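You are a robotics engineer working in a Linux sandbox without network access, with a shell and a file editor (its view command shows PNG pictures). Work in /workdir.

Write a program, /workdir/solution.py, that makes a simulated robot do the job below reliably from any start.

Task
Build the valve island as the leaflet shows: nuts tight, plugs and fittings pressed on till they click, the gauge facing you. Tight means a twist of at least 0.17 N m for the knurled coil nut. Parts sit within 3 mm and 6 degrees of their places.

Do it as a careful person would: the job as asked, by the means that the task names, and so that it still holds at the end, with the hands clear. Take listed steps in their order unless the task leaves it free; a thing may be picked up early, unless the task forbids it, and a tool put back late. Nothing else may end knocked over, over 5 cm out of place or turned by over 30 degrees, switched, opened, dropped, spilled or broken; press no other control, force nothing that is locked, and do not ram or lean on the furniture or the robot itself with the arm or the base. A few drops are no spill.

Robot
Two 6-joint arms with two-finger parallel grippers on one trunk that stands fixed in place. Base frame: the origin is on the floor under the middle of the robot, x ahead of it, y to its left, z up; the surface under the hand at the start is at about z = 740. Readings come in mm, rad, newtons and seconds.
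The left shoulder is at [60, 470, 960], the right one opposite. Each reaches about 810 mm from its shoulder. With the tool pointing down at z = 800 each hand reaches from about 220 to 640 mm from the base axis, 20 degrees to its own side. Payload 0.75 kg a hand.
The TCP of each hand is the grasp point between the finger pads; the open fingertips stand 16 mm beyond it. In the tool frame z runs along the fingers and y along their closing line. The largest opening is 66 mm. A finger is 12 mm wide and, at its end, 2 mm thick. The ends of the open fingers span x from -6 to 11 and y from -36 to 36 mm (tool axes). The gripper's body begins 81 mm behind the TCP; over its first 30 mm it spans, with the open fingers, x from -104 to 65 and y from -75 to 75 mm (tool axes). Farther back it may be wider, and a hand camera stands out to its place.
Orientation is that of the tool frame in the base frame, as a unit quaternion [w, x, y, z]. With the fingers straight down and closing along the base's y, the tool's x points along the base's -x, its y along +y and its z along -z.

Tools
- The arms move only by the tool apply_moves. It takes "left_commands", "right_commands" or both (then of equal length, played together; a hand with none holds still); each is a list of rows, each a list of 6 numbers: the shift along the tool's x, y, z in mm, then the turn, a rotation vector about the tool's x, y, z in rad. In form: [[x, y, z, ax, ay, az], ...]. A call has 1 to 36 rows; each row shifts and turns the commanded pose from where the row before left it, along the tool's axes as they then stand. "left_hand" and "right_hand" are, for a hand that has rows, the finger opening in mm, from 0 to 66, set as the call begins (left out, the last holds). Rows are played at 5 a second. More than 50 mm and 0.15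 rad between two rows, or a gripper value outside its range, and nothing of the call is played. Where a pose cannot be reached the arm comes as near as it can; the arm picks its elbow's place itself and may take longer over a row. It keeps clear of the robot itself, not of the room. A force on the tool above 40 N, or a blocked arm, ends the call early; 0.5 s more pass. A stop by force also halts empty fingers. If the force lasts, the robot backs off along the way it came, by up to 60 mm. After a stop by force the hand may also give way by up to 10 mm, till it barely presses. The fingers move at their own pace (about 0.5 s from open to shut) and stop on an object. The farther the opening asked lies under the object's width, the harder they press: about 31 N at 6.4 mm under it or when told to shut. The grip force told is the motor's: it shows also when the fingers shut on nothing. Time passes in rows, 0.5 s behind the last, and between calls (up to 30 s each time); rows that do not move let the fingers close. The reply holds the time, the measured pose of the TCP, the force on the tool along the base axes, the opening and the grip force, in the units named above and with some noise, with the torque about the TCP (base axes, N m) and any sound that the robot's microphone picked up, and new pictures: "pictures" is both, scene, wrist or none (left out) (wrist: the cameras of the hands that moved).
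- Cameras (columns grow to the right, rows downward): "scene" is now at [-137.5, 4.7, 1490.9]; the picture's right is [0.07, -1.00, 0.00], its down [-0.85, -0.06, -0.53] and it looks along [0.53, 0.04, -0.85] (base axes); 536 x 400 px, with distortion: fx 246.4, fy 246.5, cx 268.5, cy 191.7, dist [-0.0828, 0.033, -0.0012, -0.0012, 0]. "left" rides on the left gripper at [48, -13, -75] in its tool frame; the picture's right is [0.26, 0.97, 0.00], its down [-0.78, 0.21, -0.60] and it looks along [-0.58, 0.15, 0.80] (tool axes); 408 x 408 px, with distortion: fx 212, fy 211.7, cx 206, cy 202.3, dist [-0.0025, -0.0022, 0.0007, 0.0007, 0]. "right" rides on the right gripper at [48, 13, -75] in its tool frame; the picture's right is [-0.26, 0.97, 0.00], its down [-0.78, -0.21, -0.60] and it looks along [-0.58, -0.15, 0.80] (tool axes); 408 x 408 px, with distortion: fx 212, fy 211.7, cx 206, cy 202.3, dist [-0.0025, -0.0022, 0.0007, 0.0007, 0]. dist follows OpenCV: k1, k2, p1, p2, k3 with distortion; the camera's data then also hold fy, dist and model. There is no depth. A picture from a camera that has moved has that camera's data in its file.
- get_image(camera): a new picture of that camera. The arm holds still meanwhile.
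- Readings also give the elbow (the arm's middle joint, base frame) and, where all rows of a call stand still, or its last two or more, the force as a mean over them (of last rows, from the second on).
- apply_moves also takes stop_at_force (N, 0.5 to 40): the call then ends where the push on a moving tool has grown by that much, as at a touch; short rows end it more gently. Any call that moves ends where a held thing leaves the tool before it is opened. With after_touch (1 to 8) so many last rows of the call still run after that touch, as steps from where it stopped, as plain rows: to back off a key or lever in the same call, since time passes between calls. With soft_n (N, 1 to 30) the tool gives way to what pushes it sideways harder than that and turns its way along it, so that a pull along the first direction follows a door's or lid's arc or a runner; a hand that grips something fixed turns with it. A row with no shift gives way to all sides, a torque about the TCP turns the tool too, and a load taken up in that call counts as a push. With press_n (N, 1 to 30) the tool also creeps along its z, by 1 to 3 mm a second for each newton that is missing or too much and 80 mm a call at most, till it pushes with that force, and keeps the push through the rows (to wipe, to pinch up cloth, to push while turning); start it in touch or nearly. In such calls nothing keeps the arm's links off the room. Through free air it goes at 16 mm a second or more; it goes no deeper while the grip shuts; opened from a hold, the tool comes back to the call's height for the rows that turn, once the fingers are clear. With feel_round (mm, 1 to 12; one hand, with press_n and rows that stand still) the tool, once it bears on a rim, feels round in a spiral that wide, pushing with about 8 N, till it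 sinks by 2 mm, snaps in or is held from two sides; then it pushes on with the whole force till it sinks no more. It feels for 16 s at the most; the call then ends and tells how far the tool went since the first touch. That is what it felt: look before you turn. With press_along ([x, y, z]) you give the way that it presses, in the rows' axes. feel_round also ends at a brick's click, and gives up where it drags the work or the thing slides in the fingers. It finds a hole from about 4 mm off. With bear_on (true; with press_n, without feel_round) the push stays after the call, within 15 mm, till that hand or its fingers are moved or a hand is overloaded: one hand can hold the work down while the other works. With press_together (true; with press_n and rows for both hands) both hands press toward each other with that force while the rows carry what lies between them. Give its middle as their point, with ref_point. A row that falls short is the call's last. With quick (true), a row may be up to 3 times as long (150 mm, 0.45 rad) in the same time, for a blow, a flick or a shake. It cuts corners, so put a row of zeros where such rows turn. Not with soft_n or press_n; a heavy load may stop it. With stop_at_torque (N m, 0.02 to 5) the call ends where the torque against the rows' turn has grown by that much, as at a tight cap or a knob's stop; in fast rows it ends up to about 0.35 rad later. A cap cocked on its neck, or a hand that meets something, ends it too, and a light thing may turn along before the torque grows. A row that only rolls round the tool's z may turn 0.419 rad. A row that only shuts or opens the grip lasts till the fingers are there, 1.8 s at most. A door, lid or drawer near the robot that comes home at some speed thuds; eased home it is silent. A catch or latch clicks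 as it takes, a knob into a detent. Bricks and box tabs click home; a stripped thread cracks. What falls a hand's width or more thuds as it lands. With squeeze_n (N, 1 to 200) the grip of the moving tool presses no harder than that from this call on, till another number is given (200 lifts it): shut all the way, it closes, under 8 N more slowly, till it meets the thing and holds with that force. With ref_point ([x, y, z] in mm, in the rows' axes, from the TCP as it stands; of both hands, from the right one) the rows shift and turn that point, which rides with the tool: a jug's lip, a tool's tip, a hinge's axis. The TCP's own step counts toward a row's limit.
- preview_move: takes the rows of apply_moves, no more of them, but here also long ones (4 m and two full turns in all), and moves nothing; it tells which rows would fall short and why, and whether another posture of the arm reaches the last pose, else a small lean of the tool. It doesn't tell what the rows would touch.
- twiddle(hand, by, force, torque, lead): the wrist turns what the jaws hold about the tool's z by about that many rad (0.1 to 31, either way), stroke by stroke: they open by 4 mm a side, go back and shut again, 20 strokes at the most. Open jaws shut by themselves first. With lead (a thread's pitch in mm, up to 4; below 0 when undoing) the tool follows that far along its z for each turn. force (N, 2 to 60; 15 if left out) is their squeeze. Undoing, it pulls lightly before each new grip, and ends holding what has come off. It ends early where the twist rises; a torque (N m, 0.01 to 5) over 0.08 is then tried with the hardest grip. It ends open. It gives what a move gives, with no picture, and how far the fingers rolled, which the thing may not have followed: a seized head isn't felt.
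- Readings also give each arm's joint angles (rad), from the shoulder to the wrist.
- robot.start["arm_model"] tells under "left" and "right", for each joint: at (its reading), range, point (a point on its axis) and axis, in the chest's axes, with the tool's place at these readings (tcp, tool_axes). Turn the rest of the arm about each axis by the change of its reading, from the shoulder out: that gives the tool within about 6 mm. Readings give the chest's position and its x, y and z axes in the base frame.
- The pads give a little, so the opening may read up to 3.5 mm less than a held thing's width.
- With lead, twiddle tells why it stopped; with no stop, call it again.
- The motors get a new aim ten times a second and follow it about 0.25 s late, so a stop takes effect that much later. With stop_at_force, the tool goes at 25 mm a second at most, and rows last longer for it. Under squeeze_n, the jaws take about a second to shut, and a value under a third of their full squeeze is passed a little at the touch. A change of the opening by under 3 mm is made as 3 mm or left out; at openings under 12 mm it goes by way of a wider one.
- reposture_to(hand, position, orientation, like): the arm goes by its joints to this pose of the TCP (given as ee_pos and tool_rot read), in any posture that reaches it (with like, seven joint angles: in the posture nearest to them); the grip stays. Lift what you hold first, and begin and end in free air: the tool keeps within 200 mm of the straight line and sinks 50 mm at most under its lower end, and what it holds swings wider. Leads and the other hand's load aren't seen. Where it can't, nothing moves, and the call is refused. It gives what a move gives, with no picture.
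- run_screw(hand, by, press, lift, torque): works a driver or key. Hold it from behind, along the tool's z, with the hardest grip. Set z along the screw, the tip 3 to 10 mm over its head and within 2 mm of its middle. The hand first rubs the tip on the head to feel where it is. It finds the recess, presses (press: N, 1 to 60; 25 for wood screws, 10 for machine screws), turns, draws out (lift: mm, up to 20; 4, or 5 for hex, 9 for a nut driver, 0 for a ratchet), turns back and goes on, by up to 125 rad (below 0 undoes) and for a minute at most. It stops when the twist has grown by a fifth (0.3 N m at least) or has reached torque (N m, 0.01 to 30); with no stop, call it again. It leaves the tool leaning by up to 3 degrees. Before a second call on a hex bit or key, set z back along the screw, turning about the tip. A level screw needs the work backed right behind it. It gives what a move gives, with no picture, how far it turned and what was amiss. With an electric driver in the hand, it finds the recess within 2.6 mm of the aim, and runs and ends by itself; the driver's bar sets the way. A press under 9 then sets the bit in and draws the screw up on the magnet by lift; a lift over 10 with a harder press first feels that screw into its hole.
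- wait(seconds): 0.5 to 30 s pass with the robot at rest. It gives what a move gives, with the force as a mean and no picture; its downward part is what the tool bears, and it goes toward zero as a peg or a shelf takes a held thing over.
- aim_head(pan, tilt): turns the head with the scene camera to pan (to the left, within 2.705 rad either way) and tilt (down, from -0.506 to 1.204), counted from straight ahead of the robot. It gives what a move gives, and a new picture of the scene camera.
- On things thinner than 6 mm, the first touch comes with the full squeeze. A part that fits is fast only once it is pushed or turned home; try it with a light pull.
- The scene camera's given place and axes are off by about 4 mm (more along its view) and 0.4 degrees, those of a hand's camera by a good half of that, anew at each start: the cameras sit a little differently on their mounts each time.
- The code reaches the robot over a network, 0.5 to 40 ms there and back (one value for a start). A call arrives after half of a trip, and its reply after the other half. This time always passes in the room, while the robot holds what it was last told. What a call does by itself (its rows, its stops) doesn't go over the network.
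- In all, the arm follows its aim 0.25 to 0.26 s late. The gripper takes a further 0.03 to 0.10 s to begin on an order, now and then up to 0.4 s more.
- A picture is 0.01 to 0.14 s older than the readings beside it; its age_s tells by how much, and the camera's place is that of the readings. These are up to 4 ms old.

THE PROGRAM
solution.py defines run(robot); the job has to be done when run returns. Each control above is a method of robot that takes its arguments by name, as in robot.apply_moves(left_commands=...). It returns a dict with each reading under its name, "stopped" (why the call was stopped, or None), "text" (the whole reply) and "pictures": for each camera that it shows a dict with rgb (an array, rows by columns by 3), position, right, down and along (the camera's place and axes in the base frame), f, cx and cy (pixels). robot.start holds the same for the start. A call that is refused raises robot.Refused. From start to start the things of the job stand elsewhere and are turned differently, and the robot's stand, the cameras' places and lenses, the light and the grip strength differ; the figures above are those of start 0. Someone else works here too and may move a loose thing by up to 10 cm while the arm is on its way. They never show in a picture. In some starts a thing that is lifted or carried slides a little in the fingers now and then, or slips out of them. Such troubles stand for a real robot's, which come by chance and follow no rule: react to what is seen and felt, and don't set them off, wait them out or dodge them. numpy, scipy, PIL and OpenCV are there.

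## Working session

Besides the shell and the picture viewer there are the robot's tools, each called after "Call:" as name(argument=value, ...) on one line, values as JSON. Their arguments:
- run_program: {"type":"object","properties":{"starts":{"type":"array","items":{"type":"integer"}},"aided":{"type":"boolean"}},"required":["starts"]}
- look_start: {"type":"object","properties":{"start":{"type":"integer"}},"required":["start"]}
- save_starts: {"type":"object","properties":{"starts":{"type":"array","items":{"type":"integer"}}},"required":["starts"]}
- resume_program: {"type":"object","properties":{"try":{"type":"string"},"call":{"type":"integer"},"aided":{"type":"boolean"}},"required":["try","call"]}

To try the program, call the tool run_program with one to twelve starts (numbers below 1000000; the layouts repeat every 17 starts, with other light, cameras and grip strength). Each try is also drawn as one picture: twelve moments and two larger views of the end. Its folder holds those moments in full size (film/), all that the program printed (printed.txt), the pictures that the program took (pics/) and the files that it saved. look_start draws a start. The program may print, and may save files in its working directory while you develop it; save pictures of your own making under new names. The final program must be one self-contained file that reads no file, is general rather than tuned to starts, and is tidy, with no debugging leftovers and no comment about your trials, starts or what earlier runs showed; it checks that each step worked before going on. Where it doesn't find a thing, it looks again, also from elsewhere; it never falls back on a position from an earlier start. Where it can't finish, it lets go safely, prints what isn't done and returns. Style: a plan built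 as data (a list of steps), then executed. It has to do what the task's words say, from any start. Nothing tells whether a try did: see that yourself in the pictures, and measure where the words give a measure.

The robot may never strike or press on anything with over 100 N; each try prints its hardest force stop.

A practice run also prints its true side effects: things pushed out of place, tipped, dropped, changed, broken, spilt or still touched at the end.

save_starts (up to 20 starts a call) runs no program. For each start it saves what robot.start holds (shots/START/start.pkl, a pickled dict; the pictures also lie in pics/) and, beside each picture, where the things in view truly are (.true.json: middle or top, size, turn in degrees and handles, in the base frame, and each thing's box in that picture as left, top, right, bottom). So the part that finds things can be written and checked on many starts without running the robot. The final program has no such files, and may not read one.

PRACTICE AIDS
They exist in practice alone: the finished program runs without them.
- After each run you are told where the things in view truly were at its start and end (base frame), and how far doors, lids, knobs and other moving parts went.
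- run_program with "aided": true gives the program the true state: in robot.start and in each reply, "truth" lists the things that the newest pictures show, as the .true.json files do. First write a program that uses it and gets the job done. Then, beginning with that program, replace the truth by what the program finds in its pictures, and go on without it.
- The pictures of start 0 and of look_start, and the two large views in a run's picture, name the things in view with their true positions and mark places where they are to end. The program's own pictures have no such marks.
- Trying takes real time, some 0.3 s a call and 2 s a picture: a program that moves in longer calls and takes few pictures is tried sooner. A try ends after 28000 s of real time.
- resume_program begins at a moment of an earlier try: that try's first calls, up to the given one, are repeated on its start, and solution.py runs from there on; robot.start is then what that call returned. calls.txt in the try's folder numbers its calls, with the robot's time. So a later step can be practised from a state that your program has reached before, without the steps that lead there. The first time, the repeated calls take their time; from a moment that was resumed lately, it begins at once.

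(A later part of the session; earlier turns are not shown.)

```bash
cd /workdir && wc -l src/*.py dev/*.py && cat src/a_geom.py src/b_parts.py
```

```text
   228 src/a_geom.py
   155 src/b_parts.py
   250 src/c_view.py
   261 src/d_arm.py
   308 src/e_bench.py
   263 src/f_plan.py
   558 src/g_skills.py
    35 src/h_run.py
    61 dev/base.py
    12 dev/build.py
    78 dev/bundle.py
    67 dev/cal.py
    74 dev/dbg.py
    49 dev/dims.py
    23 dev/e1.py
    15 dev/e2.py
    40 dev/e3.py
    57 dev/e4.py
    51 dev/fcal.py
    41 dev/inj.py
    33 dev/kcal.py
    14 dev/kin.py
    22 dev/lib.py
    16 dev/mont.py
    59 dev/pmodels.py
    40 dev/rv.py
    23 dev/stats.py
     9 dev/sub.py
    36 dev/sv.py
    34 dev/util.py
    62 dev/x1.py
    13 dev/x2.py
    32 dev/x3.py
    17 dev/x4.py
    17 dev/x5.py
    33 dev/x6.py
    21 dev/x7.py
    38 dev/x8.py
    23 dev/x9.py
   129 dev/xb.py
  3297 total
import contextlib
import copy
import functools
import itertools
import math
import re
from collections import namedtuple

import cv2
import numpy as np
from scipy.spatial import ConvexHull
from scipy.spatial.transform import Rotation

# ---------------------------------------------------------------- frames

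X, Y, Z = np.eye(3)


def dot(a, b):
    return np.einsum("...i,...i", a, b)


def norm(v):
    return np.sqrt(dot(v, v))


def unit(v):
    return v / np.maximum(norm(v), 1e-12)[..., None]


def rot(vector):
    """Rotation matrix of a rotation vector in radians."""
    return Rotation.from_rotvec(vector).as_matrix()


def rotvec(matrix):
    return Rotation.from_matrix(matrix).as_rotvec()


def frame(position=(0, 0, 0), rotation=None):
    T = np.eye(4)
    T[:3, 3] = position
    if rotation is not None:
        T[:3, :3] = rotation
    return T


def shift(x=0.0, y=0.0, z=0.0):
    return frame((x, y, z))


def hinge(axis, angle):
    """Turn about the x, y or z axis (0, 1, 2) by an angle in radians."""
    T = np.eye(4)
    i, j = (axis + 1) % 3, (axis + 2) % 3
    T[i, i] = T[j, j] = math.cos(angle)
    T[j, i] = math.sin(angle)
    T[i, j] = -T[j, i]
    return T


def turn(axis, degrees):
    return hinge(int(axis.argmax()), math.radians(degrees))


def inv(T):
    return frame(-T[:3, :3].T @ T[:3, 3], T[:3, :3].T)


def apply(T, points):
    return np.asarray(points, float) @ T[:3, :3].T + T[:3, 3]


def twist(T):
    """Shift (mm) and rotation vector (rad) of a frame, as six numbers."""
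    return np.r_[T[:3, 3], rotvec(T[:3, :3])]


def untwist(six):
    return frame(six[:3], rot(six[3:]))


def gap(A, B):
    """Distance (mm) and angle (degrees) between two frames."""
    cos = (np.trace(A[:3, :3].T @ B[:3, :3]) - 1) / 2
    return norm(A[:3, 3] - B[:3, 3]), np.degrees(np.arccos(np.clip(cos, -1, 1)))


def blend(A, B, share):
    """The frame part of the way from A to B."""
    return A @ untwist(share * twist(inv(A) @ B))


def heading(T):
    """Direction of a frame's x axis seen from above, in degrees."""
    return np.degrees(np.arctan2(T[1, 0], T[0, 0]))


def slant(T):
    """Angle of a frame's z axis from the vertical, in degrees."""
    return np.degrees(np.arccos(np.clip(T[2, 2], -1, 1)))


def about(pivot, motion, T):
    """A frame after a motion that is given along the axes of a pivot."""
    return pivot @ motion @ inv(pivot) @ T


def ease(share):
    return (1 - np.cos(np.pi * np.clip(share, 0, 1))) / 2


# ---------------------------------------------------------------- shapes

class Solid:
    """A convex piece: bounding planes, and points along its sharp edges."""

    def __init__(self, corners, colour, points, tangents, barrel=None):
        planes = ConvexHull(corners).equations
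        planes = planes[np.unique(planes.round(4) + 0.0, axis=0, return_index=True)[1]]
        self.normals, self.offsets = planes[:, :3], -planes[:, 3]
        self.centre = (corners.min(0) + corners.max(0)) / 2
        self.radius = norm(corners - self.centre).max()
        self.corners, self.colour = corners, np.array(colour, float)
        self.points, self.tangents, self.barrel = points, tangents, barrel

    def moved(self, T):
        twin, R = copy.copy(self), T[:3, :3]
        twin.centre, twin.corners, twin.points = (apply(T, p) for p in (self.centre, self.corners, self.points))
        twin.normals, twin.tangents = self.normals @ R.T, self.tangents @ R.T
        twin.offsets = self.offsets + twin.normals @ T[:3, 3]
        twin.barrel = self.barrel and (*apply(T, self.barrel[:2]), *self.barrel[2:])
        return twin

    def holds(self, points, margin):
        """Whether any of the points lies inside, or within the margin."""
        return (points @ self.normals.T < self.offsets + margin).all(1).any()

    def outline(self, eye):
        """Edge points and their tangents, with a barrel's contour as seen from the eye."""
        if self.barrel is None:
            return self.points, self.tangents
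        start, end, r0, r1 = self.barrel
        axis = unit(end - start)
        toward = eye - start - axis * ((eye - start) @ axis)
        distance = norm(toward)
        level = r0 + (r1 - r0) * ((eye - start) @ axis) / norm(end - start)
        cos = np.clip(level / max(distance, 1e-6), -1, 1)
        toward = unit(toward)
        sides = [cos * toward + s * np.sqrt(1 - cos * cos) * np.cross(axis, toward) for s in (1, -1)]
        points, tangents = along_lines([(start + r0 * n, end + r1 * n) for n in sides])
        return np.vstack([self.points, points]), np.vstack([self.tangents, tangents])


def along_lines(lines, spacing=1.5):
    points, tangents = [np.zeros((0, 3))], [np.zeros((0, 3))]
    for a, b in lines:
        count = int(norm(b - a) / spacing + 0.37)
        points.append(a + np.outer((np.arange(count) + 0.5) / max(count, 1), b - a))
        tangents.append(np.tile(unit(b - a), (count, 1)))
    return np.vstack(points), np.vstack(tangents)


def box(x0, x1, y0, y1, z0, z1, colour, spacing=1.5):
    corners = np.array([(x, y, z) for x in (x0, x1) for y in (y0, y1) for z in (z0, z1)], float)
    thin = [bit for bit, size in ((4, x1 - x0), (2, y1 - y0), (1, z1 - z0)) if abs(size) < 0.5]
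    lines = [(corners[i], corners[i | bit]) for bit in (1, 2, 4) for i in range(8)
             if not i & bit and all(i & t for t in thin)]
    return Solid(corners, colour, *along_lines(lines, spacing))


def rod(start, end, radius, colour, end_radius=None, rims=(0, 1)):
    start, end = np.array(start, float), np.array(end, float)
    radii = (radius, radius if end_radius is None else end_radius)
    axis = unit(end - start)
    u = unit(np.cross(axis, X if abs(axis[0]) < 0.9 else Y))

    def ring(count):
        angles = np.arange(count) * 2 * np.pi / count
        return np.outer(np.cos(angles), u) + np.outer(np.sin(angles), np.cross(axis, u))

    corners = np.vstack([start + radii[0] * ring(20), end + radii[1] * ring(20)])
    spokes = ring(int(np.clip(radius * 4.2 + 0.37, 12, 60)))
    if norm(end - start) < 0.5:
        rims = (1,)
    points = np.vstack([np.zeros((0, 3))] + [(start, end)[i] + radii[i] * spokes for i in rims])
    return Solid(corners, colour, points, np.tile(np.cross(axis, spokes), (len(rims), 1)), (start, end) + radii)


def post(x, y, z0, z1, radius, colour, **more):
    return rod((x, y, z0), (x, y, z1), radius, colour, **more)


def lump(corners, colour, lines=()):
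    corners = np.array(corners, float)
    return Solid(corners, colour, *along_lines([(corners[i], corners[j]) for i, j in lines]))


def hexagon(x0, x1, z, radius, colour):
    """A six-sided piece along x, with a corner at its top."""
    corners = [(x, radius * math.sin(a), z + radius * math.cos(a)) for x in (x0, x1) for a in np.arange(6) * np.pi / 3]
    return lump(corners, colour, [line for i in range(6) for line in
                                  ((i, i + 6), (i, (i + 1) % 6), (i + 6, (i + 1) % 6 + 6))])


def cast(bodies, eye, rays):
    """First hit of unit rays on (shape, pose) bodies: distance, number of the solid (-1 for
    none) and surface normal."""
    depth, struck = np.full(len(rays), 1e4), np.full(len(rays), -1)
    normal = np.tile(Z, (len(rays), 1))
    solids = [(solid, pose) for shape, pose in bodies for solid in shape]
    if not solids:
        return depth, struck, normal
    rays = np.ascontiguousarray(rays.T, np.float32)
    centres = np.vstack([apply(pose, [solid.centre for solid in shape]) for shape, pose in bodies]) - eye
    beyond = (centres ** 2).sum(1) - np.array([solid.radius for solid, _ in solids]) ** 2
    close = np.float32(centres) @ rays > np.where(beyond > 0, np.sqrt(np.abs(beyond)), -1e4)[:, None]
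    for number in np.flatnonzero(close.any(1)):
        solid, pose = solids[number]
        near, normals = np.flatnonzero(close[number]), solid.normals @ pose[:3, :3].T
        slope = np.float32(normals) @ rays[:, near] + 1e-12
        reach = np.float32(solid.offsets + normals @ (pose[:3, 3] - eye))[:, None] / slope
        entering = np.where(slope < 0, reach, -np.inf)
        enter, leave = entering.max(0), np.where(slope > 0, reach, np.inf).min(0)
        hit = (enter < leave) & (enter > 0) & (enter < depth[near])
        depth[near[hit]], struck[near[hit]] = enter[hit], number
        normal[near[hit]] = normals[entering[:, hit].argmax(0)]
    return depth, struck, normal


# ---------------------------------------------------------------- the things of the job
# Each shape stands as it will on the island: x away from the robot, y to the left, z up.

TABLE = 740.0
BLACK, DARK, HOLE, GREY = (42, 42, 42), (62, 62, 63), (5, 5, 5), (162, 162, 165)
STEEL, ALUMINIUM, BRASS, BRONZE = (150, 150, 150), (185, 184, 183), (182, 155, 84), (160, 103, 48)
WOOD, WHITE, ORANGE, RING = (220, 155, 92), (220, 218, 215), (250, 160, 70), (70, 135, 215)
MAT = (160, 180, 167)
TINTS = {"blue": (80, 122, 195), "green": (88, 160, 112), "red": (213, 93, 85)}

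STATIONS = {"blue": 55.0, "green": 0.0, "red": -55.0}
PORTS = {"rear left": (22, 105), "front left": (-22, 105), "rear right": (26, -105), "front right": (-26, -105)}
BLOCK_HOLES = [(x, y, 7) for x in (-28, 28) for y in (-35, 35)]
DECK, POST_X, TAB_X = 27.6, 14.0, -19.0
PORT_TOP, VALVE_TOP, LEDGE_TOP, COIL_TOP, POST_TOP = 11.6, 26.0, 37.2, 56.0, 67.3


def disc(x, y, z, radius, colour):
    return post(x, y, z - 0.1, z + 0.05, radius, colour)


def bore(x, height, radius):
    return post(x, 0, -0.05, height + 0.05, radius, HOLE)


def manifold_shape():
    """The origin is in the middle of the deck."""
    shape = [box(-44.2, 44, -124.5, 124.5, -DECK, 0, ALUMINIUM, 2.5)]
    shape += [box(-11.6, 11.6, y - 11, y + 11, -DECK, 4.2 - DECK, ALUMINIUM) for y in (-135.6, 135.6)]
    for colour, y in STATIONS.items():
        shape += [box(-24.6, 30.8, y - 12.9, y + 12.9, -0.1, 0.1, DARK),
                  box(-30.8, -24.6, y - 12.9, y + 12.9, -0.1, 0.1, TINTS[colour]),
                  box(-44.3, -44.1, y - 21, y + 21, -23.6, -6.9, TINTS[colour]),
                  post(POST_X, y, 0, POST_TOP, 4.1, STEEL, rims=(1,)),
                  post(-18, y, 0, 27.9, 2.4, STEEL, rims=(1,))]
    for x, y in PORTS.values():
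        shape += [post(x, y, 0, PORT_TOP - 2, 7.7, BRASS, rims=(0,)),
                  post(x, y, PORT_TOP - 2, PORT_TOP, 7.8, RING, rims=(1,)),
                  disc(x, y, PORT_TOP, 4.3, (70, 60, 40))]
    return shape


def valve_shape(colour):
    """The origin is at the foot of the large hole."""
    return [box(-46, 18, -13.9, 13.9, 0, 26, TINTS[colour]), bore(0, 26, 4.6), bore(-32, 26, 3),
            box(-46.1, -45.9, -12.2, 12.2, 14, 23.3, WHITE), rod((-45.9, 0, 7.4), (-46.2, 0, 7.4), 3.1, BRASS)]


SHAPES = {
    "manifold": manifold_shape(),
    "block": [box(-49.8, 49.8, -64.8, 64.8, 0, 18.3, WOOD, 2.5)],
    "coil": [box(-15, 14.8, -13.9, 13.9, 0, 30.1, DARK), box(-45.9, -15, -13.8, 13.8, 0, 11.1, DARK),
             bore(0, 30.1, 4.5), box(-36.3, -29.7, -5.8, 5.8, 11.1, 18.2, BRASS)],
    "nut": [post(0, 0, 0.6, 11.7, 11.9, BRASS), post(0, 0, 11.7, 15.1, 11.2, BRASS, rims=(1,)),
            disc(0, 0, 0.6, 4.2, HOLE)],
    "plug": [box(-10.8, 11, -10.9, 10.9, 0, 27.5, GREY), hexagon(-10.8, -16.9, 18.1, 7.1, BLACK),
             rod((-16.9, 0, 18.1), (-20.4, 0, 18.1), 5.3, BLACK, rims=(1,)),
             post(0, 0, 27.5, 28.7, 2.2, ORANGE, rims=(1,)), box(-3.8, 3.8, -6.4, 6.4, 0.1, -0.05, HOLE)],
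    "silencer": [post(0, 0, 17.1, 44.7, 7.8, BRONZE, end_radius=6.5), post(0, 0, 11, 17.1, 7.7, BRASS),
                 post(0, 0, 1, 11, 3.5, BRASS, rims=(0,))],
    "elbow": [post(0, 0, 11.2, 35, 7.25, DARK, rims=(0,)), rod((0, 0, 28.2), (0, -18.2, 28.2), 7.2, DARK, rims=(1,)),
              rod((0, -18.2, 28.2), (0, -20.6, 28.2), 6.7, RING, rims=(1,)), post(0, 0, 1, 11.2, 3.7, DARK, rims=(0,))],
    "gauge": [rod((9.4, 0, 42), (-9.7, 0, 42), 19.9, DARK), rod((-9.6, 0, 42), (-9.8, 0, 42), 18, WHITE),
              box(-5.8, 5.8, -5.8, 5.8, 11.3, 24, BRONZE), post(0, 0, 1, 11.3, 3.7, BRONZE, rims=(0,))],
}
SHAPES.update({colour + " valve": valve_shape(colour) for colour in TINTS})

# How a part is handled. rests: the directions of its own that can point up when it lies loose.
# grips: (point, closing axis, width, drawback). mouth: how far above its seat it starts to engage.
# joint: how it goes home. round: whether its turn about z makes no difference.
Kind = namedtuple("Kind", "rests grips mouth joint round")
LAST_RESORT = 20


def askew(point, axis, width, up, most=28, widening=1 / 3):
    """Grips at an angle to a part's sides, which turn it square as the fingers close."""
    return [(point, turn(up, a)[:3, :3] @ axis, width + widening * abs(a), LAST_RESORT + 1.5 * widening * abs(a))
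            for a in range(-most, most + 1, 14)]


KINDS = {
    "block": Kind((Z,), [], 0, None, False),
    "coil": Kind((Z, -X, Y, -Y, -Z),
                 [((-1, 0, 18), Y, 27.6, 0), ((-6, 0, 23), Y, 27.6, 0.6), ((0, 0, 22), X, 30, 3),
                  ((0, 0, 15), Z, 30, 0), *askew((-1, 0, 21), Y, 27.6, Z)], POST_TOP - VALVE_TOP, "slide", False),
    "nut": Kind((Z, X, -Z), [((0, 0, 8), Y, 23.5, 0)], POST_TOP - COIL_TOP, "thread", True),
    "plug": Kind((Z, -X, Y, -Y, -Z),
                 [((0, 0, 17), Y, 21.6, 0), ((0, 0, 14), Z, 28, 0), *askew((0, 0, 19), Y, 21.6, Z)], 6.5, "snap", False),
    "silencer": Kind((X, -Z), [((0, 0, 30), Y, 14.4, 0), *askew((0, 0, 25), Y, 14.8, X, 42)], 11, "snap", True),
    "elbow": Kind((X, -X),
                  [((0, -7, 28), Y, 27.8, 0), ((0, -3, 28), X, 14.4, 2), *askew((0, -7, 28), Y, 27.8, X),
                   *askew((0, 0, 14), Y, 14.4, X, 42), *askew((0, -15, 28), Z, 14.4, X, 42),
                   *askew((0, 0, 18), Z, 34, X, 14), *askew((0, 0, 6), Y, 7.4, Z, 84, 0)], 11, "snap", False),
    "gauge": Kind((-X, X),
                  [((0, 0, 42), X, 19, 0), *askew((0, 0, 15), Y, 11.6, X),
                   *(((0, 0, 42), turn(X, a)[:3, 1], 39.5, LAST_RESORT * (abs(a) > 24)) for a in range(-64, 65, 8))],
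                  11, "snap", False),
}
KINDS.update({colour + " valve": Kind(
    (Z, -X, X, Y, -Y, -Z),
    [((-5, 0, 17), Y, 27.8, 0), ((-5, 0, 21), Y, 27.8, 0.6), ((-15, 0, 19), Y, 27.8, 1.5),
     ((-32, 0, 20), Y, 27.8, 13), ((9, 0, 20), Y, 27.8, 4), ((-14, 0, 13), Z, 26, 0)],
    POST_TOP, "slide", False) for colour in TINTS})
FITTINGS = ("silencer", "elbow", "gauge")


@functools.lru_cache(maxsize=None)
def corners_of(kind):
    return np.vstack([solid.corners for solid in SHAPES[kind]])


def middle_of(kind):
    return (corners_of(kind).min(0) + corners_of(kind).max(0)) / 2


def tipped(kind, up):
    """The pose of a thing with its middle at the origin and the given direction of its own pointing up."""
    axis = unit(np.cross(up, Z)) if up[:2].any() else Y
    return frame(rotation=rot(axis * math.atan2(norm(up[:2]), up[2]))) @ frame(-middle_of(kind))


def resting(kind, up):
    """The same pose, with the thing lying over the origin."""
    return shift(z=-apply(tipped(kind, up), corners_of(kind))[:, 2].min()) @ tipped(kind, up)


def topples(kind, up):
    return all(up @ rest < 0.97 for rest in KINDS[kind].rests) and not (KINDS[kind].round and abs(up[2]) < 0.25)


def every_way(kind):
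    """Poses about the origin that cover all the ways in which a thing can be turned."""
    if KINDS[kind].round:
        ups = [turn(Y, angle)[:3, 2] for angle in range(15, 180, 15)]
    else:
        ups = [(turn(Z, 137.5 * k) @ hinge(1, math.acos((k - 24.5) / 25)))[:3, 2] for k in range(50)]
    return [turn(Z, angle) @ tipped(kind, up) for up in (*KINDS[kind].rests, *ups) for angle in range(0, 360, 15)]


@functools.lru_cache(maxsize=200)
def finger_shape(opening):
    """Both fingers in the tool frame."""
    shape = []
    for side in (1, -1):
        def out(y):
            return side * (opening / 2 + y)

        blade = [(x, out(y), 16.2) for y in (-0.1, 1.7) for x in (8.4, -1.5)]
        blade += [(23, out(6.05), -50), (-24.6, out(6.05), -50), (22.1, out(28.7), -50), (-24.6, out(28.7), -50)]
        shape += [lump(blade, BLACK, [(0, 1), (1, 5), (2, 6)]),
                  rod((16.2, out(7), -49), (16.2, out(25.5), -49), 10.6, BLACK, rims=()),
                  lump(list(itertools.product((-20, 19), (out(7), out(25.7)), (-81, -50))), BLACK)]
    return shape
```

```bash
cd /workdir && cat src/c_view.py src/d_arm.py
```

```text
# ---------------------------------------------------------------- fitting models to pictures

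def tone(colour):
    return np.log(np.asarray(colour) + 10.0)


def lightness(tones):
    return (tones[..., 0] + tones[..., 1] + tones[..., 2]) / 3


def chroma(tones):
    return tones - lightness(tones)[..., None]


def resembles(tones, colour, facing=Z):
    """Whether balanced tones could show a surface of this colour, lit or in shade, and not the mat."""
    off, apart = tones - tone(colour), tone(colour) - tone(MAT)
    miss, dark = norm(chroma(off)), lightness(apart) < -0.8
    leeway = np.where(dark, 0.22, np.minimum(np.clip(0.6 * norm(chroma(apart)), 0.13, 0.3), norm(chroma(off + apart))))
    shade = 1 - np.clip(facing[..., 2], 0, 1)
    return (miss < leeway + 0.05 * shade) & (lightness(off) > -0.85 - 0.5 * shade) & (lightness(off) < 0.55)


class View:
    """A picture, the pose of its camera, and the bodies that ride in front of it."""

    def __init__(self, picture, pose=None, hiding=()):
        self.hiding = list(hiding)
        self.rgb = picture["rgb"].astype(np.float32)
        self.soft = cv2.GaussianBlur(self.rgb, (0, 0), 0.7)
        self.focal = np.array([picture["f"], picture.get("fy", picture["f"])])
        self.centre = np.array([picture["cx"], picture["cy"]])
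        self.dist = np.array(picture.get("dist", np.zeros(5)), float)
        self.pose = self.told_pose(picture) if pose is None else pose
        self.tones = self.plain = None

    @staticmethod
    def told_pose(picture):
        axes = np.array([picture["right"], picture["down"], picture["along"]]).T
        return frame(picture["position"], rot(rotvec(axes)))

    def project(self, points):
        x, y, depth = self.pose[:3, :3].T @ (np.reshape(points, (-1, 3)) - self.pose[:3, 3]).T
        depth = np.maximum(depth, 1e-3)
        x, y = np.clip(x / depth, -2, 2), np.clip(y / depth, -2, 2)
        k1, k2, p1, p2, k3 = self.dist
        r2 = x * x + y * y
        gain = 1 + r2 * (k1 + r2 * (k2 + r2 * k3))
        gain += 2 * (p1 * y + p2 * x)
        u, v = (x * gain + p2 * r2) * self.focal[0] + self.centre[0], (y * gain + p1 * r2) * self.focal[1] + self.centre[1]
        return np.stack([u, v], -1).reshape(np.shape(points)[:-1] + (2,))

    def rays(self, pixels):
        plain = (np.reshape(pixels, (-1, 1, 2)) - self.centre) / self.focal
        plain = cv2.undistortPoints(plain, np.eye(3), self.dist).reshape(-1, 2)
        return unit(np.c_[plain, np.ones(len(plain))]) @ self.pose[:3, :3].T

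    def inside(self, pixels, margin=4):
        height, width = self.rgb.shape[:2]
        u, v = pixels[..., 0], pixels[..., 1]
        return (u > margin) & (v > margin) & (u < width - 1 - margin) & (v < height - 1 - margin)

    def sample(self, pixels, image=None):
        pixels = pixels.astype(np.float32)
        return cv2.remap(self.soft if image is None else image, pixels[..., 0], pixels[..., 1],
                         cv2.INTER_LINEAR, borderMode=cv2.BORDER_REPLICATE)

    def onto(self, pixels, height):
        """Where the pixels' rays meet a level plane."""
        rays, eye = self.rays(pixels), self.pose[:3, 3]
        return eye + rays * (height - eye[2]) / np.minimum(rays[:, 2:], -1e-3)

    def lattice(self, step):
        height, width = self.rgb.shape[:2]
        return np.stack(np.meshgrid(np.arange(0.0, width, step), np.arange(0.0, height, step)), -1)

    def covered(self, bodies):
        """Mask of the pixels on or next to the bodies."""
        pixels = self.lattice(3)
        hit = cast(bodies, self.pose[:3, 3], self.rays(pixels))[1].reshape(pixels.shape[:2]) >= 0
        mask = np.kron(hit, np.ones((3, 3), np.uint8))[:self.rgb.shape[0], :self.rgb.shape[1]]
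        return cv2.dilate(mask, np.ones((7, 7)), anchor=(2, 2)) > 0

    def balance(self, shown):
        """Take the light's colour and the exposure out of the picture, given pixels that are mostly mat."""
        levels = np.log(cv2.GaussianBlur(self.rgb, (0, 0), 1.0) + 10)
        samples = self.sample(shown[None], levels)[0]
        mat = np.median(samples, 0)
        for width in (0.08, 0.04):
            alike = (norm(chroma(samples - mat)) < width) & (lightness(samples - mat) > -0.5)
            mat = np.median(samples[alike], 0) if alike.any() else mat
        self.tones = (levels - mat + tone(MAT)).astype(np.float32)
        self.plain = ((norm(chroma(levels - mat)) < 0.045)
                      & (np.abs(lightness(levels - mat) + 0.1) < 0.45))

    def across(self, points, tangents):
        """Pixels of edge points, and the unit normals of the edges in the picture."""
        pixels = self.project(points)
        along = unit(self.project(points + 0.1 * tangents) - pixels)
        return pixels, along[..., ::-1] * (1, -1)


def visible_edges(view, shape, pose, others=()):
    """The shape's edge points that show cleanly: points and tangents in its own frame, the step
    of colour expected across each (zero where only shading makes it), and their indices."""
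    eye = view.pose[:3, 3]
    outlines = [solid.outline(apply(inv(pose), eye)) for solid in shape]
    points, tangents = (np.vstack(part) for part in zip(*outlines))
    world = apply(pose, points)
    pixels, normals = view.across(world, tangents @ pose[:3, :3].T)
    index = np.flatnonzero(view.inside(pixels) & ((world - eye) @ view.pose[:3, 2] > 5))
    if not len(index):
        return points[:0], tangents[:0], points[:0], index
    bodies = [(shape, pose), *others]
    rays = view.rays(pixels[index] + np.array([-2.2, -0.7, 0.7, 2.2, 0])[:, None, None] * normals[index])
    depth, struck, facing = (a.reshape(5, len(index), *a.shape[1:]) for a in cast(bodies, eye, rays))
    colour = np.array([solid.colour for body, _ in bodies for solid in body] + [MAT])[struck]
    own = struck == np.repeat(np.arange(len(shape)), [len(o[0]) for o in outlines])[index]
    distance = norm(world[index] - eye)

    def differ(i, j):
        return (norm(colour[i] - colour[j]) > 1) | (dot(facing[i], facing[j]) < 0.6)

    keep = (depth[4] > distance - 1) & own[1:3].any(0) & (own | (depth > distance - 4)).all(0)
    keep &= (differ(1, 2) | (np.abs(depth[1] - depth[2]) > 6)) & ~differ(0, 1) & ~differ(2, 3)
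    shade = np.log(colour * (0.75 + 0.25 * np.clip(facing[..., 2:], 0, 1)) + 20)
    contrast = shade[2] - shade[1]
    sure = np.abs(lightness(contrast)) > 0.6
    tinted = norm(chroma(contrast)) > 0.25
    expected = np.where(sure[:, None], unit(contrast), np.where(tinted[:, None], unit(chroma(contrast)), 0))
    index = index[keep]
    return points[index], tangents[index], expected[keep], index


def edge_response(gradient, level, expected):
    """How well a colour gradient agrees with the expected step, relative to the brightness."""
    return np.where(norm(expected) > 0, dot(gradient, expected), norm(gradient)) / (level + 25)


def find_edges(view, pixels, normals, expected, reach):
    """Offset (px) along each normal to the best edge within reach, and that edge's strength."""
    steps = np.arange(-reach - 1.5, reach + 1.6, 0.5)
    line = pixels[:, None] + steps[:, None] * normals[:, None]
    side = (normals[:, ::-1] * (1, -1))[:, None]
    profile = sum(view.sample(line + k * side) for k in (-1, 0, 1)) / 3
    gradient = profile[:, 4:] - profile[:, :-4]
    response = edge_response(gradient, profile.mean((1, 2))[:, None], expected[:, None])
    before, here, after = response[:, :-2], response[:, 1:-1], response[:, 2:]
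    steps = steps[3:-3]
    peaks = np.where((here >= before) & (here > after) & (here > 0), here, 0)
    best = (np.sqrt(peaks) * np.exp(-0.5 * (steps / (0.8 * reach)) ** 2)).argmax(1)
    rows = np.arange(len(pixels))
    a, b, c = before[rows, best], here[rows, best], after[rows, best]
    fine = np.clip(0.5 * (a - c) / np.minimum(a - 2 * b + c, -1e-9), -0.5, 0.5)
    return steps[best] + 0.5 * fine, peaks[rows, best]


class Fit:
    """A fitted pose, the share and number of edge points that agree with it, and what the
    picture alone tells about it (an information matrix along the pivot's axes)."""

    def __init__(self, pose, share=0.0, count=0, information=None):
        self.pose, self.share, self.count = pose, share, count
        self.information = np.zeros((6, 6)) if information is None else information


def fit(view, shape, pose, sigma, others=(), reaches=(6, 4, 3, 2, 2), pivot=None, prior=None):
    """Refine a shape's pose on the picture's edges. sigma is the doubt about the prior pose
    (mm, degrees) along the axes of pivot. The share of edge points that agree rates the result."""
    prior = pose if prior is None else prior
    pivot = prior if pivot is None else pivot
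    sigma = np.r_[sigma[:3], np.radians(sigma[3:])]
    state = twist(inv(pivot) @ pose @ inv(prior) @ pivot)

    def placed(six):
        return about(pivot, untwist(six), prior)

    for number, reach in enumerate(reaches):
        pose = placed(state)
        if number % 2 == 0:
            points, tangents, expected, _ = visible_edges(view, shape, pose, others)
        if len(points) < 8:
            return Fit(pose)
        pixels, normals = view.across(apply(pose, points), tangents @ pose[:3, :3].T)
        offset, strength = find_edges(view, pixels, normals, expected, reach)
        nudges = np.diag([1e-2] * 3 + [1e-4] * 3)
        slopes = np.stack([((view.project(apply(placed(state + d), points)) - pixels) * normals).sum(1) / d.max()
                           for d in nudges], 1)
        trust = np.clip((strength - 0.02) / 0.15, 0, 1)
        change = np.zeros(6)
        for width in np.geomspace(reach, max(0.2 * reach, 0.5), 6):
            weight = trust / (1 + ((offset - slopes @ change) / width) ** 2) ** 2 / (0.6 + 0.2 * reach) ** 2
            information = (slopes.T * weight) @ slopes
            change = np.linalg.solve(information + np.diag(sigma ** -2.0),
                                     (slopes.T * weight) @ offset - state / sigma ** 2)
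        state = state + change
    agree = (np.abs(offset - slopes @ change) < 1.0) & (strength > 0.04)
    return Fit(placed(state), agree.mean(), int(agree.sum()), information)


def likeness(view, shape, pose, others=()):
    """The share of the shape's visible surface that has the right colour, the share of its outline's
    area that is visible, and that area in pixels."""
    corners = view.project(apply(pose, np.vstack([solid.corners for solid in shape])))
    pixels = np.stack(np.meshgrid(*np.linspace(corners.min(0), corners.max(0), 24).T), -1).reshape(-1, 2)
    rays, eye = view.rays(pixels), view.pose[:3, 3]
    depth, struck, facing = cast([(shape, pose)], eye, rays)
    shown = (struck >= 0) & view.inside(pixels, 1) & (depth < cast(others, eye, rays)[0] + 1)
    if not shown.any():
        return 0.0, 0.0, 0.0
    colours = np.array([solid.colour for solid in shape])[struck[shown]]
    alike = resembles(view.sample(pixels[None, shown], view.tones)[0], colours, facing[shown])
    return alike.mean(), shown.sum() / (struck >= 0).sum(), shown.mean() * np.ptp(corners, axis=0).prod()


def sweep(view, shape, poses, moves, others=(), blur=1.5, keep=3):
    """Coarse search: every pose, shifted by every move; the best few that lie apart."""
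    image = cv2.GaussianBlur(view.rgb, (0, 0), blur)
    slopes = [cv2.Sobel(image, cv2.CV_32F, *order) * blur / 4 for order in ((1, 0), (0, 1))]
    level = cv2.GaussianBlur(lightness(view.rgb), (0, 0), 3)
    found = []
    for pose in poses:
        points, tangents, expected, _ = visible_edges(view, shape, pose, others)
        if len(points) < 8:
            continue
        every = slice(None, None, 1 + len(points) // 130)
        world = apply(pose, points[every])
        normals = np.float32(view.across(world, tangents[every] @ pose[:3, :3].T)[1])
        pixels = view.project(world + moves[:, None])
        du, dv = (view.sample(pixels, s) for s in slopes)
        brightness = view.sample(pixels, level)
        response = edge_response(du * normals[:, :1] + dv * normals[:, 1:], brightness, np.float32(expected[every]))
        stray = norm(dv * normals[:, :1] - du * normals[:, 1:]) / (brightness + 25)
        score = (np.tanh((response - stray) / 0.2) * view.inside(pixels)).sum(1) / (len(world) + 15)
        for i in np.argsort(-score)[:4 * keep]:
            found.append((score[i], shift(*moves[i]) @ pose))
    best = []
    for _, pose in sorted(found, key=lambda entry: -entry[0]):
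        if all(norm(twist(inv(other) @ pose) * [1, 1, 1, 20, 20, 20]) > 5 for other in best):
            best.append(pose)
            if len(best) == keep:
                break
    return best


def grid(x, y, step, z=0.0):
    axes = [np.arange(-(r // step), r // step + 1) * step for r in (x, y, z)]
    return np.stack(np.meshgrid(*axes), -1).reshape(-1, 3).astype(float)


# ---------------------------------------------------------------- the arms

PAD = np.array([3.4, 0, 13.0])  # where the fingers touch what they hold, in the tool frame
CAMERA = np.array([48.0, 0, -75])


class Trouble(Exception):
    """A step did not go as planned."""


class Link:
    """The robot, its newest readings and the sounds heard."""

    def __init__(self, robot):
        self.robot, self.reading, self.sounds = robot, robot.start, []

    def call(self, tool, **arguments):
        try:
            reply = getattr(self.robot, tool)(**arguments)
        except self.robot.Refused as refusal:
            raise Trouble(f"the robot refused a move: {refusal}")
        if "left_ee_pos" in reply:
            self.reading = reply
        self.sounds += [line for line in reply.get("text", "").splitlines() if line.startswith("heard")]
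        return reply

    def picture(self, camera):
        """A picture of the robot at rest."""
        self.call("wait", seconds=0.5)
        return self.call("get_image", camera=camera)["pictures"][camera]


class Arm:
    """One arm. Its pose is the true one: the readings, corrected by what its camera has seen."""

    UPPER, BEND, FORE, HAND = math.hypot(300, 59.55), math.atan2(59.55, 300), 300.0, 199.75
    # The joints' working range: lowest, highest, and the distance from either at which strain sets in.
    RANGE = np.array([(-1.5, -0.9, 0.52, -2.3, 0.2, -2.9), (1.7, 1.22, 2.7, 2.3, 2.0, 2.9),
                      (0.2, 0.04, 0.1, 0.5, 0.2, 0.2)])
    PARKED, WORKING = np.array([0.35, 0, 1.8, 0, 1.0, 0]), np.array([0.7, 1.1, 0.8, 0, 0.6, 0])
    STIFFNESS = np.array([260, 260, 260, 115, 115, 115]) * 1000.0
    # Doubt about the joints' zeros, their flexing, the shoulder's place, the camera's mount, and
    # what is left over at any one pose.
    DOUBT = np.r_[0.03, 0.02, 0.02, 0.05, 0.04, 0.04, [0.01] * 3, 12, 12, 3, [3.0] * 3, [0.004] * 3,
                  [0.5] * 3, [0.003] * 3]

    def __init__(self, link, name):
        self.link, self.name = link, name
        self.side = 1 if name == "right" else -1
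        self.shoulder = np.array([60, -470 * self.side, 960.0])
        self.told_mount = inv(self.read_pose()) @ View.told_pose(link.reading["pictures"][name])
        self.errors, self.covariance = np.zeros(len(self.DOUBT)), np.diag(self.DOUBT ** 2)
        self.aim, self.command, self.bearing = self.joints, self.joints, np.zeros(6)

    # -- kinematics

    def chain(self, q):
        """The frames of shoulder, elbow, wrist and tool."""
        s = self.side
        shoulder = frame(self.shoulder) @ hinge(2, s * q[0]) @ hinge(1, q[1])
        elbow = shoulder @ shift(59.55, 0, 300) @ hinge(1, q[2])
        wrist = elbow @ shift(z=self.FORE) @ hinge(2, s * q[3]) @ hinge(1, q[4])
        return shoulder, elbow, wrist, wrist @ hinge(2, s * q[5]) @ shift(z=self.HAND)

    def forward(self, q):
        return self.chain(q)[3]

    def inverse(self, T):
        """Joint angles for a tool pose or an array of them; not numbers beyond the arm's length."""
        w = T[..., :3, 3] - self.HAND * T[..., :3, 2] - self.shoulder
        cos = (dot(w, w) - self.UPPER ** 2 - self.FORE ** 2) / (2 * self.UPPER * self.FORE)
        bend, waist = np.arccos(np.where(np.abs(cos) < 1, cos, np.nan)), np.arctan2(w[..., 1], w[..., 0])
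        lift = (np.arctan2(np.hypot(w[..., 0], w[..., 1]), w[..., 2]) - self.BEND
                - np.arctan2(self.FORE * np.sin(bend), self.UPPER + self.FORE * cos))
        c, s = np.cos(waist)[..., None], np.sin(waist)[..., None]
        out, y = c * T[..., 0, :3] + s * T[..., 1, :3], c * T[..., 1, :3] - s * T[..., 0, :3]
        c, s = np.cos(lift + bend + self.BEND)[..., None], np.sin(lift + bend + self.BEND)[..., None]
        x, z = c * out - s * T[..., 2, :3], s * out + c * T[..., 2, :3]
        return np.stack([self.side * waist, lift, bend + self.BEND, self.side * np.arctan2(y[..., 2], x[..., 2]),
                         np.arccos(np.clip(z[..., 2], -1, 1)), self.side * np.arctan2(z[..., 1], -z[..., 0])], -1)

    def bent(self, q, errors):
        """The true joint angles at these readings."""
        shoulder, elbow, wrist, tool = self.chain(q)
        true = q + errors[:6]
        for joint, f, flex in zip((1, 2, 4), (shoulder, elbow, wrist), errors[6:9]):
            true[joint] += flex * ((tool[0, 3] - f[0, 3]) * f[1, 1] - (tool[1, 3] - f[1, 3]) * f[0, 1]) / 500
        return true

    def true_pose(self, q, errors=None):
        errors = self.errors if errors is None else errors
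        return frame(errors[9:12]) @ self.forward(self.bent(q, errors)) @ untwist(errors[18:24])

    def solve(self, T):
        """The readings at which the tool truly has this pose."""
        bare = frame(-self.errors[9:12]) @ T @ inv(untwist(self.errors[18:24]))
        q = true = self.inverse(bare)
        if np.isnan(true).any():
            raise Trouble(f"a pose is out of the {self.name} arm's reach")
        for _ in range(2):
            q = q + true - self.bent(q, self.errors)
        return q

    def strain(self, tools):
        """A cost for each tool pose that grows toward the ends of the arm's working range."""
        q = self.inverse(frame(-self.errors[9:12]) @ tools) + self.WORKING - self.bent(self.WORKING, self.errors)
        spare = np.nan_to_num(np.minimum(q - self.RANGE[0], self.RANGE[1] - q) / self.RANGE[2], nan=-1.0)
        return np.where(spare.min(-1) > 0, 3 * np.exp(-np.abs(spare)).sum(-1), np.inf)

    def jacobian(self, q, point):
        """Motion of a point of the tool, and turn of the tool, for each joint's turn."""
        shoulder, elbow, wrist, tool = self.chain(q)
        axes = np.array([self.side * Z, shoulder[:3, 1], elbow[:3, 1], self.side * elbow[:3, 2], wrist[:3, 1],
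                         self.side * wrist[:3, 2]])
        pivots = np.array([f[:3, 3] for f in (shoulder, shoulder, elbow, wrist, wrist, wrist)])
        return np.vstack([np.cross(axes, apply(tool, point) - pivots).T, axes.T])

    # -- readings

    def read(self, key):
        return np.array(self.link.reading[f"{self.name}_{key}"], float)

    def read_pose(self):
        w, x, y, z = self.read("tool_rot")
        told = Rotation.from_quat([x, y, z, w]).as_matrix()
        reckoned = self.forward(np.delete(self.read("joint angles"), 2))[:3, :3]
        return frame(self.read("ee_pos"), told @ rot(0.6 * rotvec(told.T @ reckoned)))

    @property
    def joints(self):
        q = np.delete(self.read("joint angles"), 2)
        miss = self.read("ee_pos") - self.forward(q)[:3, 3]
        slopes = self.jacobian(q, np.zeros(3))[:3]
        return q + slopes.T @ np.linalg.solve(slopes @ slopes.T + 100 ** 2 * np.eye(3), miss)

    @property
    def pose(self):
        return self.true_pose(self.joints)

    @property
    def opening(self):
        return float(self.read("gripper_width"))

    # -- the camera, and calibration by it

    def mount(self, errors=None):
        return self.told_mount @ untwist((self.errors if errors is None else errors)[12:18])

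    def fingers(self):
        return finger_shape(round(self.opening, 1)), self.pose

    def view(self, picture=None):
        picture = self.link.picture(self.name) if picture is None else picture
        return View(picture, self.pose @ self.mount(), [self.fingers()])

    def forget_local_error(self):
        self.errors[18:], self.covariance[18:], self.covariance[:, 18:] = 0, 0, 0
        self.covariance[18:, 18:] = np.diag(self.DOUBT[18:] ** 2)

    def learn(self, miss_at, information):
        """Kalman update. miss_at gives, for a set of errors, the miss that a picture has measured."""
        nudges = np.diag(self.DOUBT * 1e-3)
        errors = self.errors
        for _ in range(2):
            miss = miss_at(errors)
            slopes = np.stack([(miss_at(errors + d) - miss) / d.max() for d in nudges], 1)
            noise = np.linalg.inv(information + np.diag([1e-4] * 3 + [1.0] * 3))
            gain = self.covariance @ slopes.T @ np.linalg.inv(slopes @ self.covariance @ slopes.T + noise)
            errors = self.errors - gain @ (miss + slopes @ (self.errors - errors))
        self.errors, self.covariance = errors, self.covariance - gain @ slopes @ self.covariance

    def calibrate_mount(self, view):
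        """Find where the camera sits, from the outline of the open fingers."""
        shape, tool = self.fingers()
        seen = fit(view, shape, tool, (3, 3, 3, 0.25, 0.25, 0.25), reaches=(12, 10, 8, 6, 4, 3, 2, 2))
        if seen.share > 0.6:
            in_camera = inv(view.pose) @ seen.pose
            self.learn(lambda e: twist(inv(self.mount(e) @ in_camera)), seen.information / 4)
        return seen.share > 0.6

    # -- motion

    def move(self, tool, **arguments):
        """Make a call that moves the arm. Returns False if it was ended by the torque asked for."""
        stopped = self.link.call(tool, **arguments)["stopped"]
        if stopped:
            self.aim, self.command, self.bearing = self.joints, self.joints, np.zeros(6)
            if "stop_at_torque" not in arguments or "torque" not in stopped:
                raise Trouble(f"the {self.name} arm was {stopped}")
        return not stopped

    def play(self, commands, opening=None, **options):
        """Send joint commands as rows."""
        rows, last = [], self.command
        for q in commands:
            span = twist(inv(self.forward(last)) @ self.forward(q))
            count = math.ceil(max(norm(span[:3]) / 42, norm(span[3:]) / 0.145,
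                                  np.abs(q - last).max() / 0.35, 1e-9))
            poses = [self.forward(last + (q - last) * k / count) for k in range(count + 1)]
            rows += [twist(inv(a) @ b).tolist() for a, b in zip(poses, poses[1:])]
            last = q
        if opening is not None:
            options[self.name + "_hand"] = float(opening)
        for first in range(0, len(rows), 36):
            if not self.move("apply_moves", **{self.name + "_commands": rows[first:first + 36]}, **options):
                return False
        self.command = last
        return True

    def anchor(self):
        """Make the commanded pose a known one, without moving; for free air only."""
        self.aim, self.bearing = self.joints, np.zeros(6)
        q = self.lead(self.aim)
        tool = self.forward(q)
        x, y, z, w = Rotation.from_matrix(tool[:3, :3]).as_quat()
        self.move("reposture_to", hand=self.name, position=tool[:3, 3].tolist(), orientation=[w, x, y, z],
                  like=np.insert(q, 2, 0).tolist())
        self.command = q

    def lead(self, q):
        """The command that brings the soft joints to q, against their sag and their friction."""
        lever = self.jacobian(q, (0, 0, -120))[2] / -500
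        lever[1] += 0.3 * math.sin(q[1] + self.BEND)
        sag = lever * (0, 17, 17, 37, 40, 0)
        friction = np.array([4.8, 2 + 9.3 * lever[1], 7, 3, 1.8, 5.3])
        return q + (self.bearing * friction - sag) / 1000

    def follow(self, path, push=0.0, **options):
        """Go through these joint angles, pushing down with so many newtons."""
        commands = []
        for q in path:
            self.bearing = np.clip(self.bearing + (q - self.aim) / 0.002, -1, 1)
            commands.append(self.lead(q) - push * self.jacobian(q, PAD)[2] / self.STIFFNESS)
            self.aim = q
        return self.play(commands, **options)

    def go(self, goal, step=12.0, **options):
        """Go straight to a pose, and come to rest there."""
        start = self.pose
        distance, angle = gap(start, goal)
        count = math.ceil(max(distance / step, 3 * angle / step, 1e-9))
        self.follow([self.solve(blend(start, goal, k / count)) for k in (*range(1, count + 1), count)], **options)

    def miss(self, goal):
        return apply(self.pose, PAD) - apply(goal, PAD)

    def close_in(self, goal, miss):
        """Go a short way to a pose, making up for the miss that the soft joints have shown."""
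        trim = np.zeros(3)
        for _ in range(2):
            trim -= 0.7 * miss * (1, 1, 0.5)
            self.go(frame(trim) @ goal, 5)
            miss = self.miss(goal)
            note("  miss", miss)
            if norm(miss) < 2 or miss[2] > 6:
                break

    def grip(self, opening):
        self.play([self.command] * 2, opening)
```

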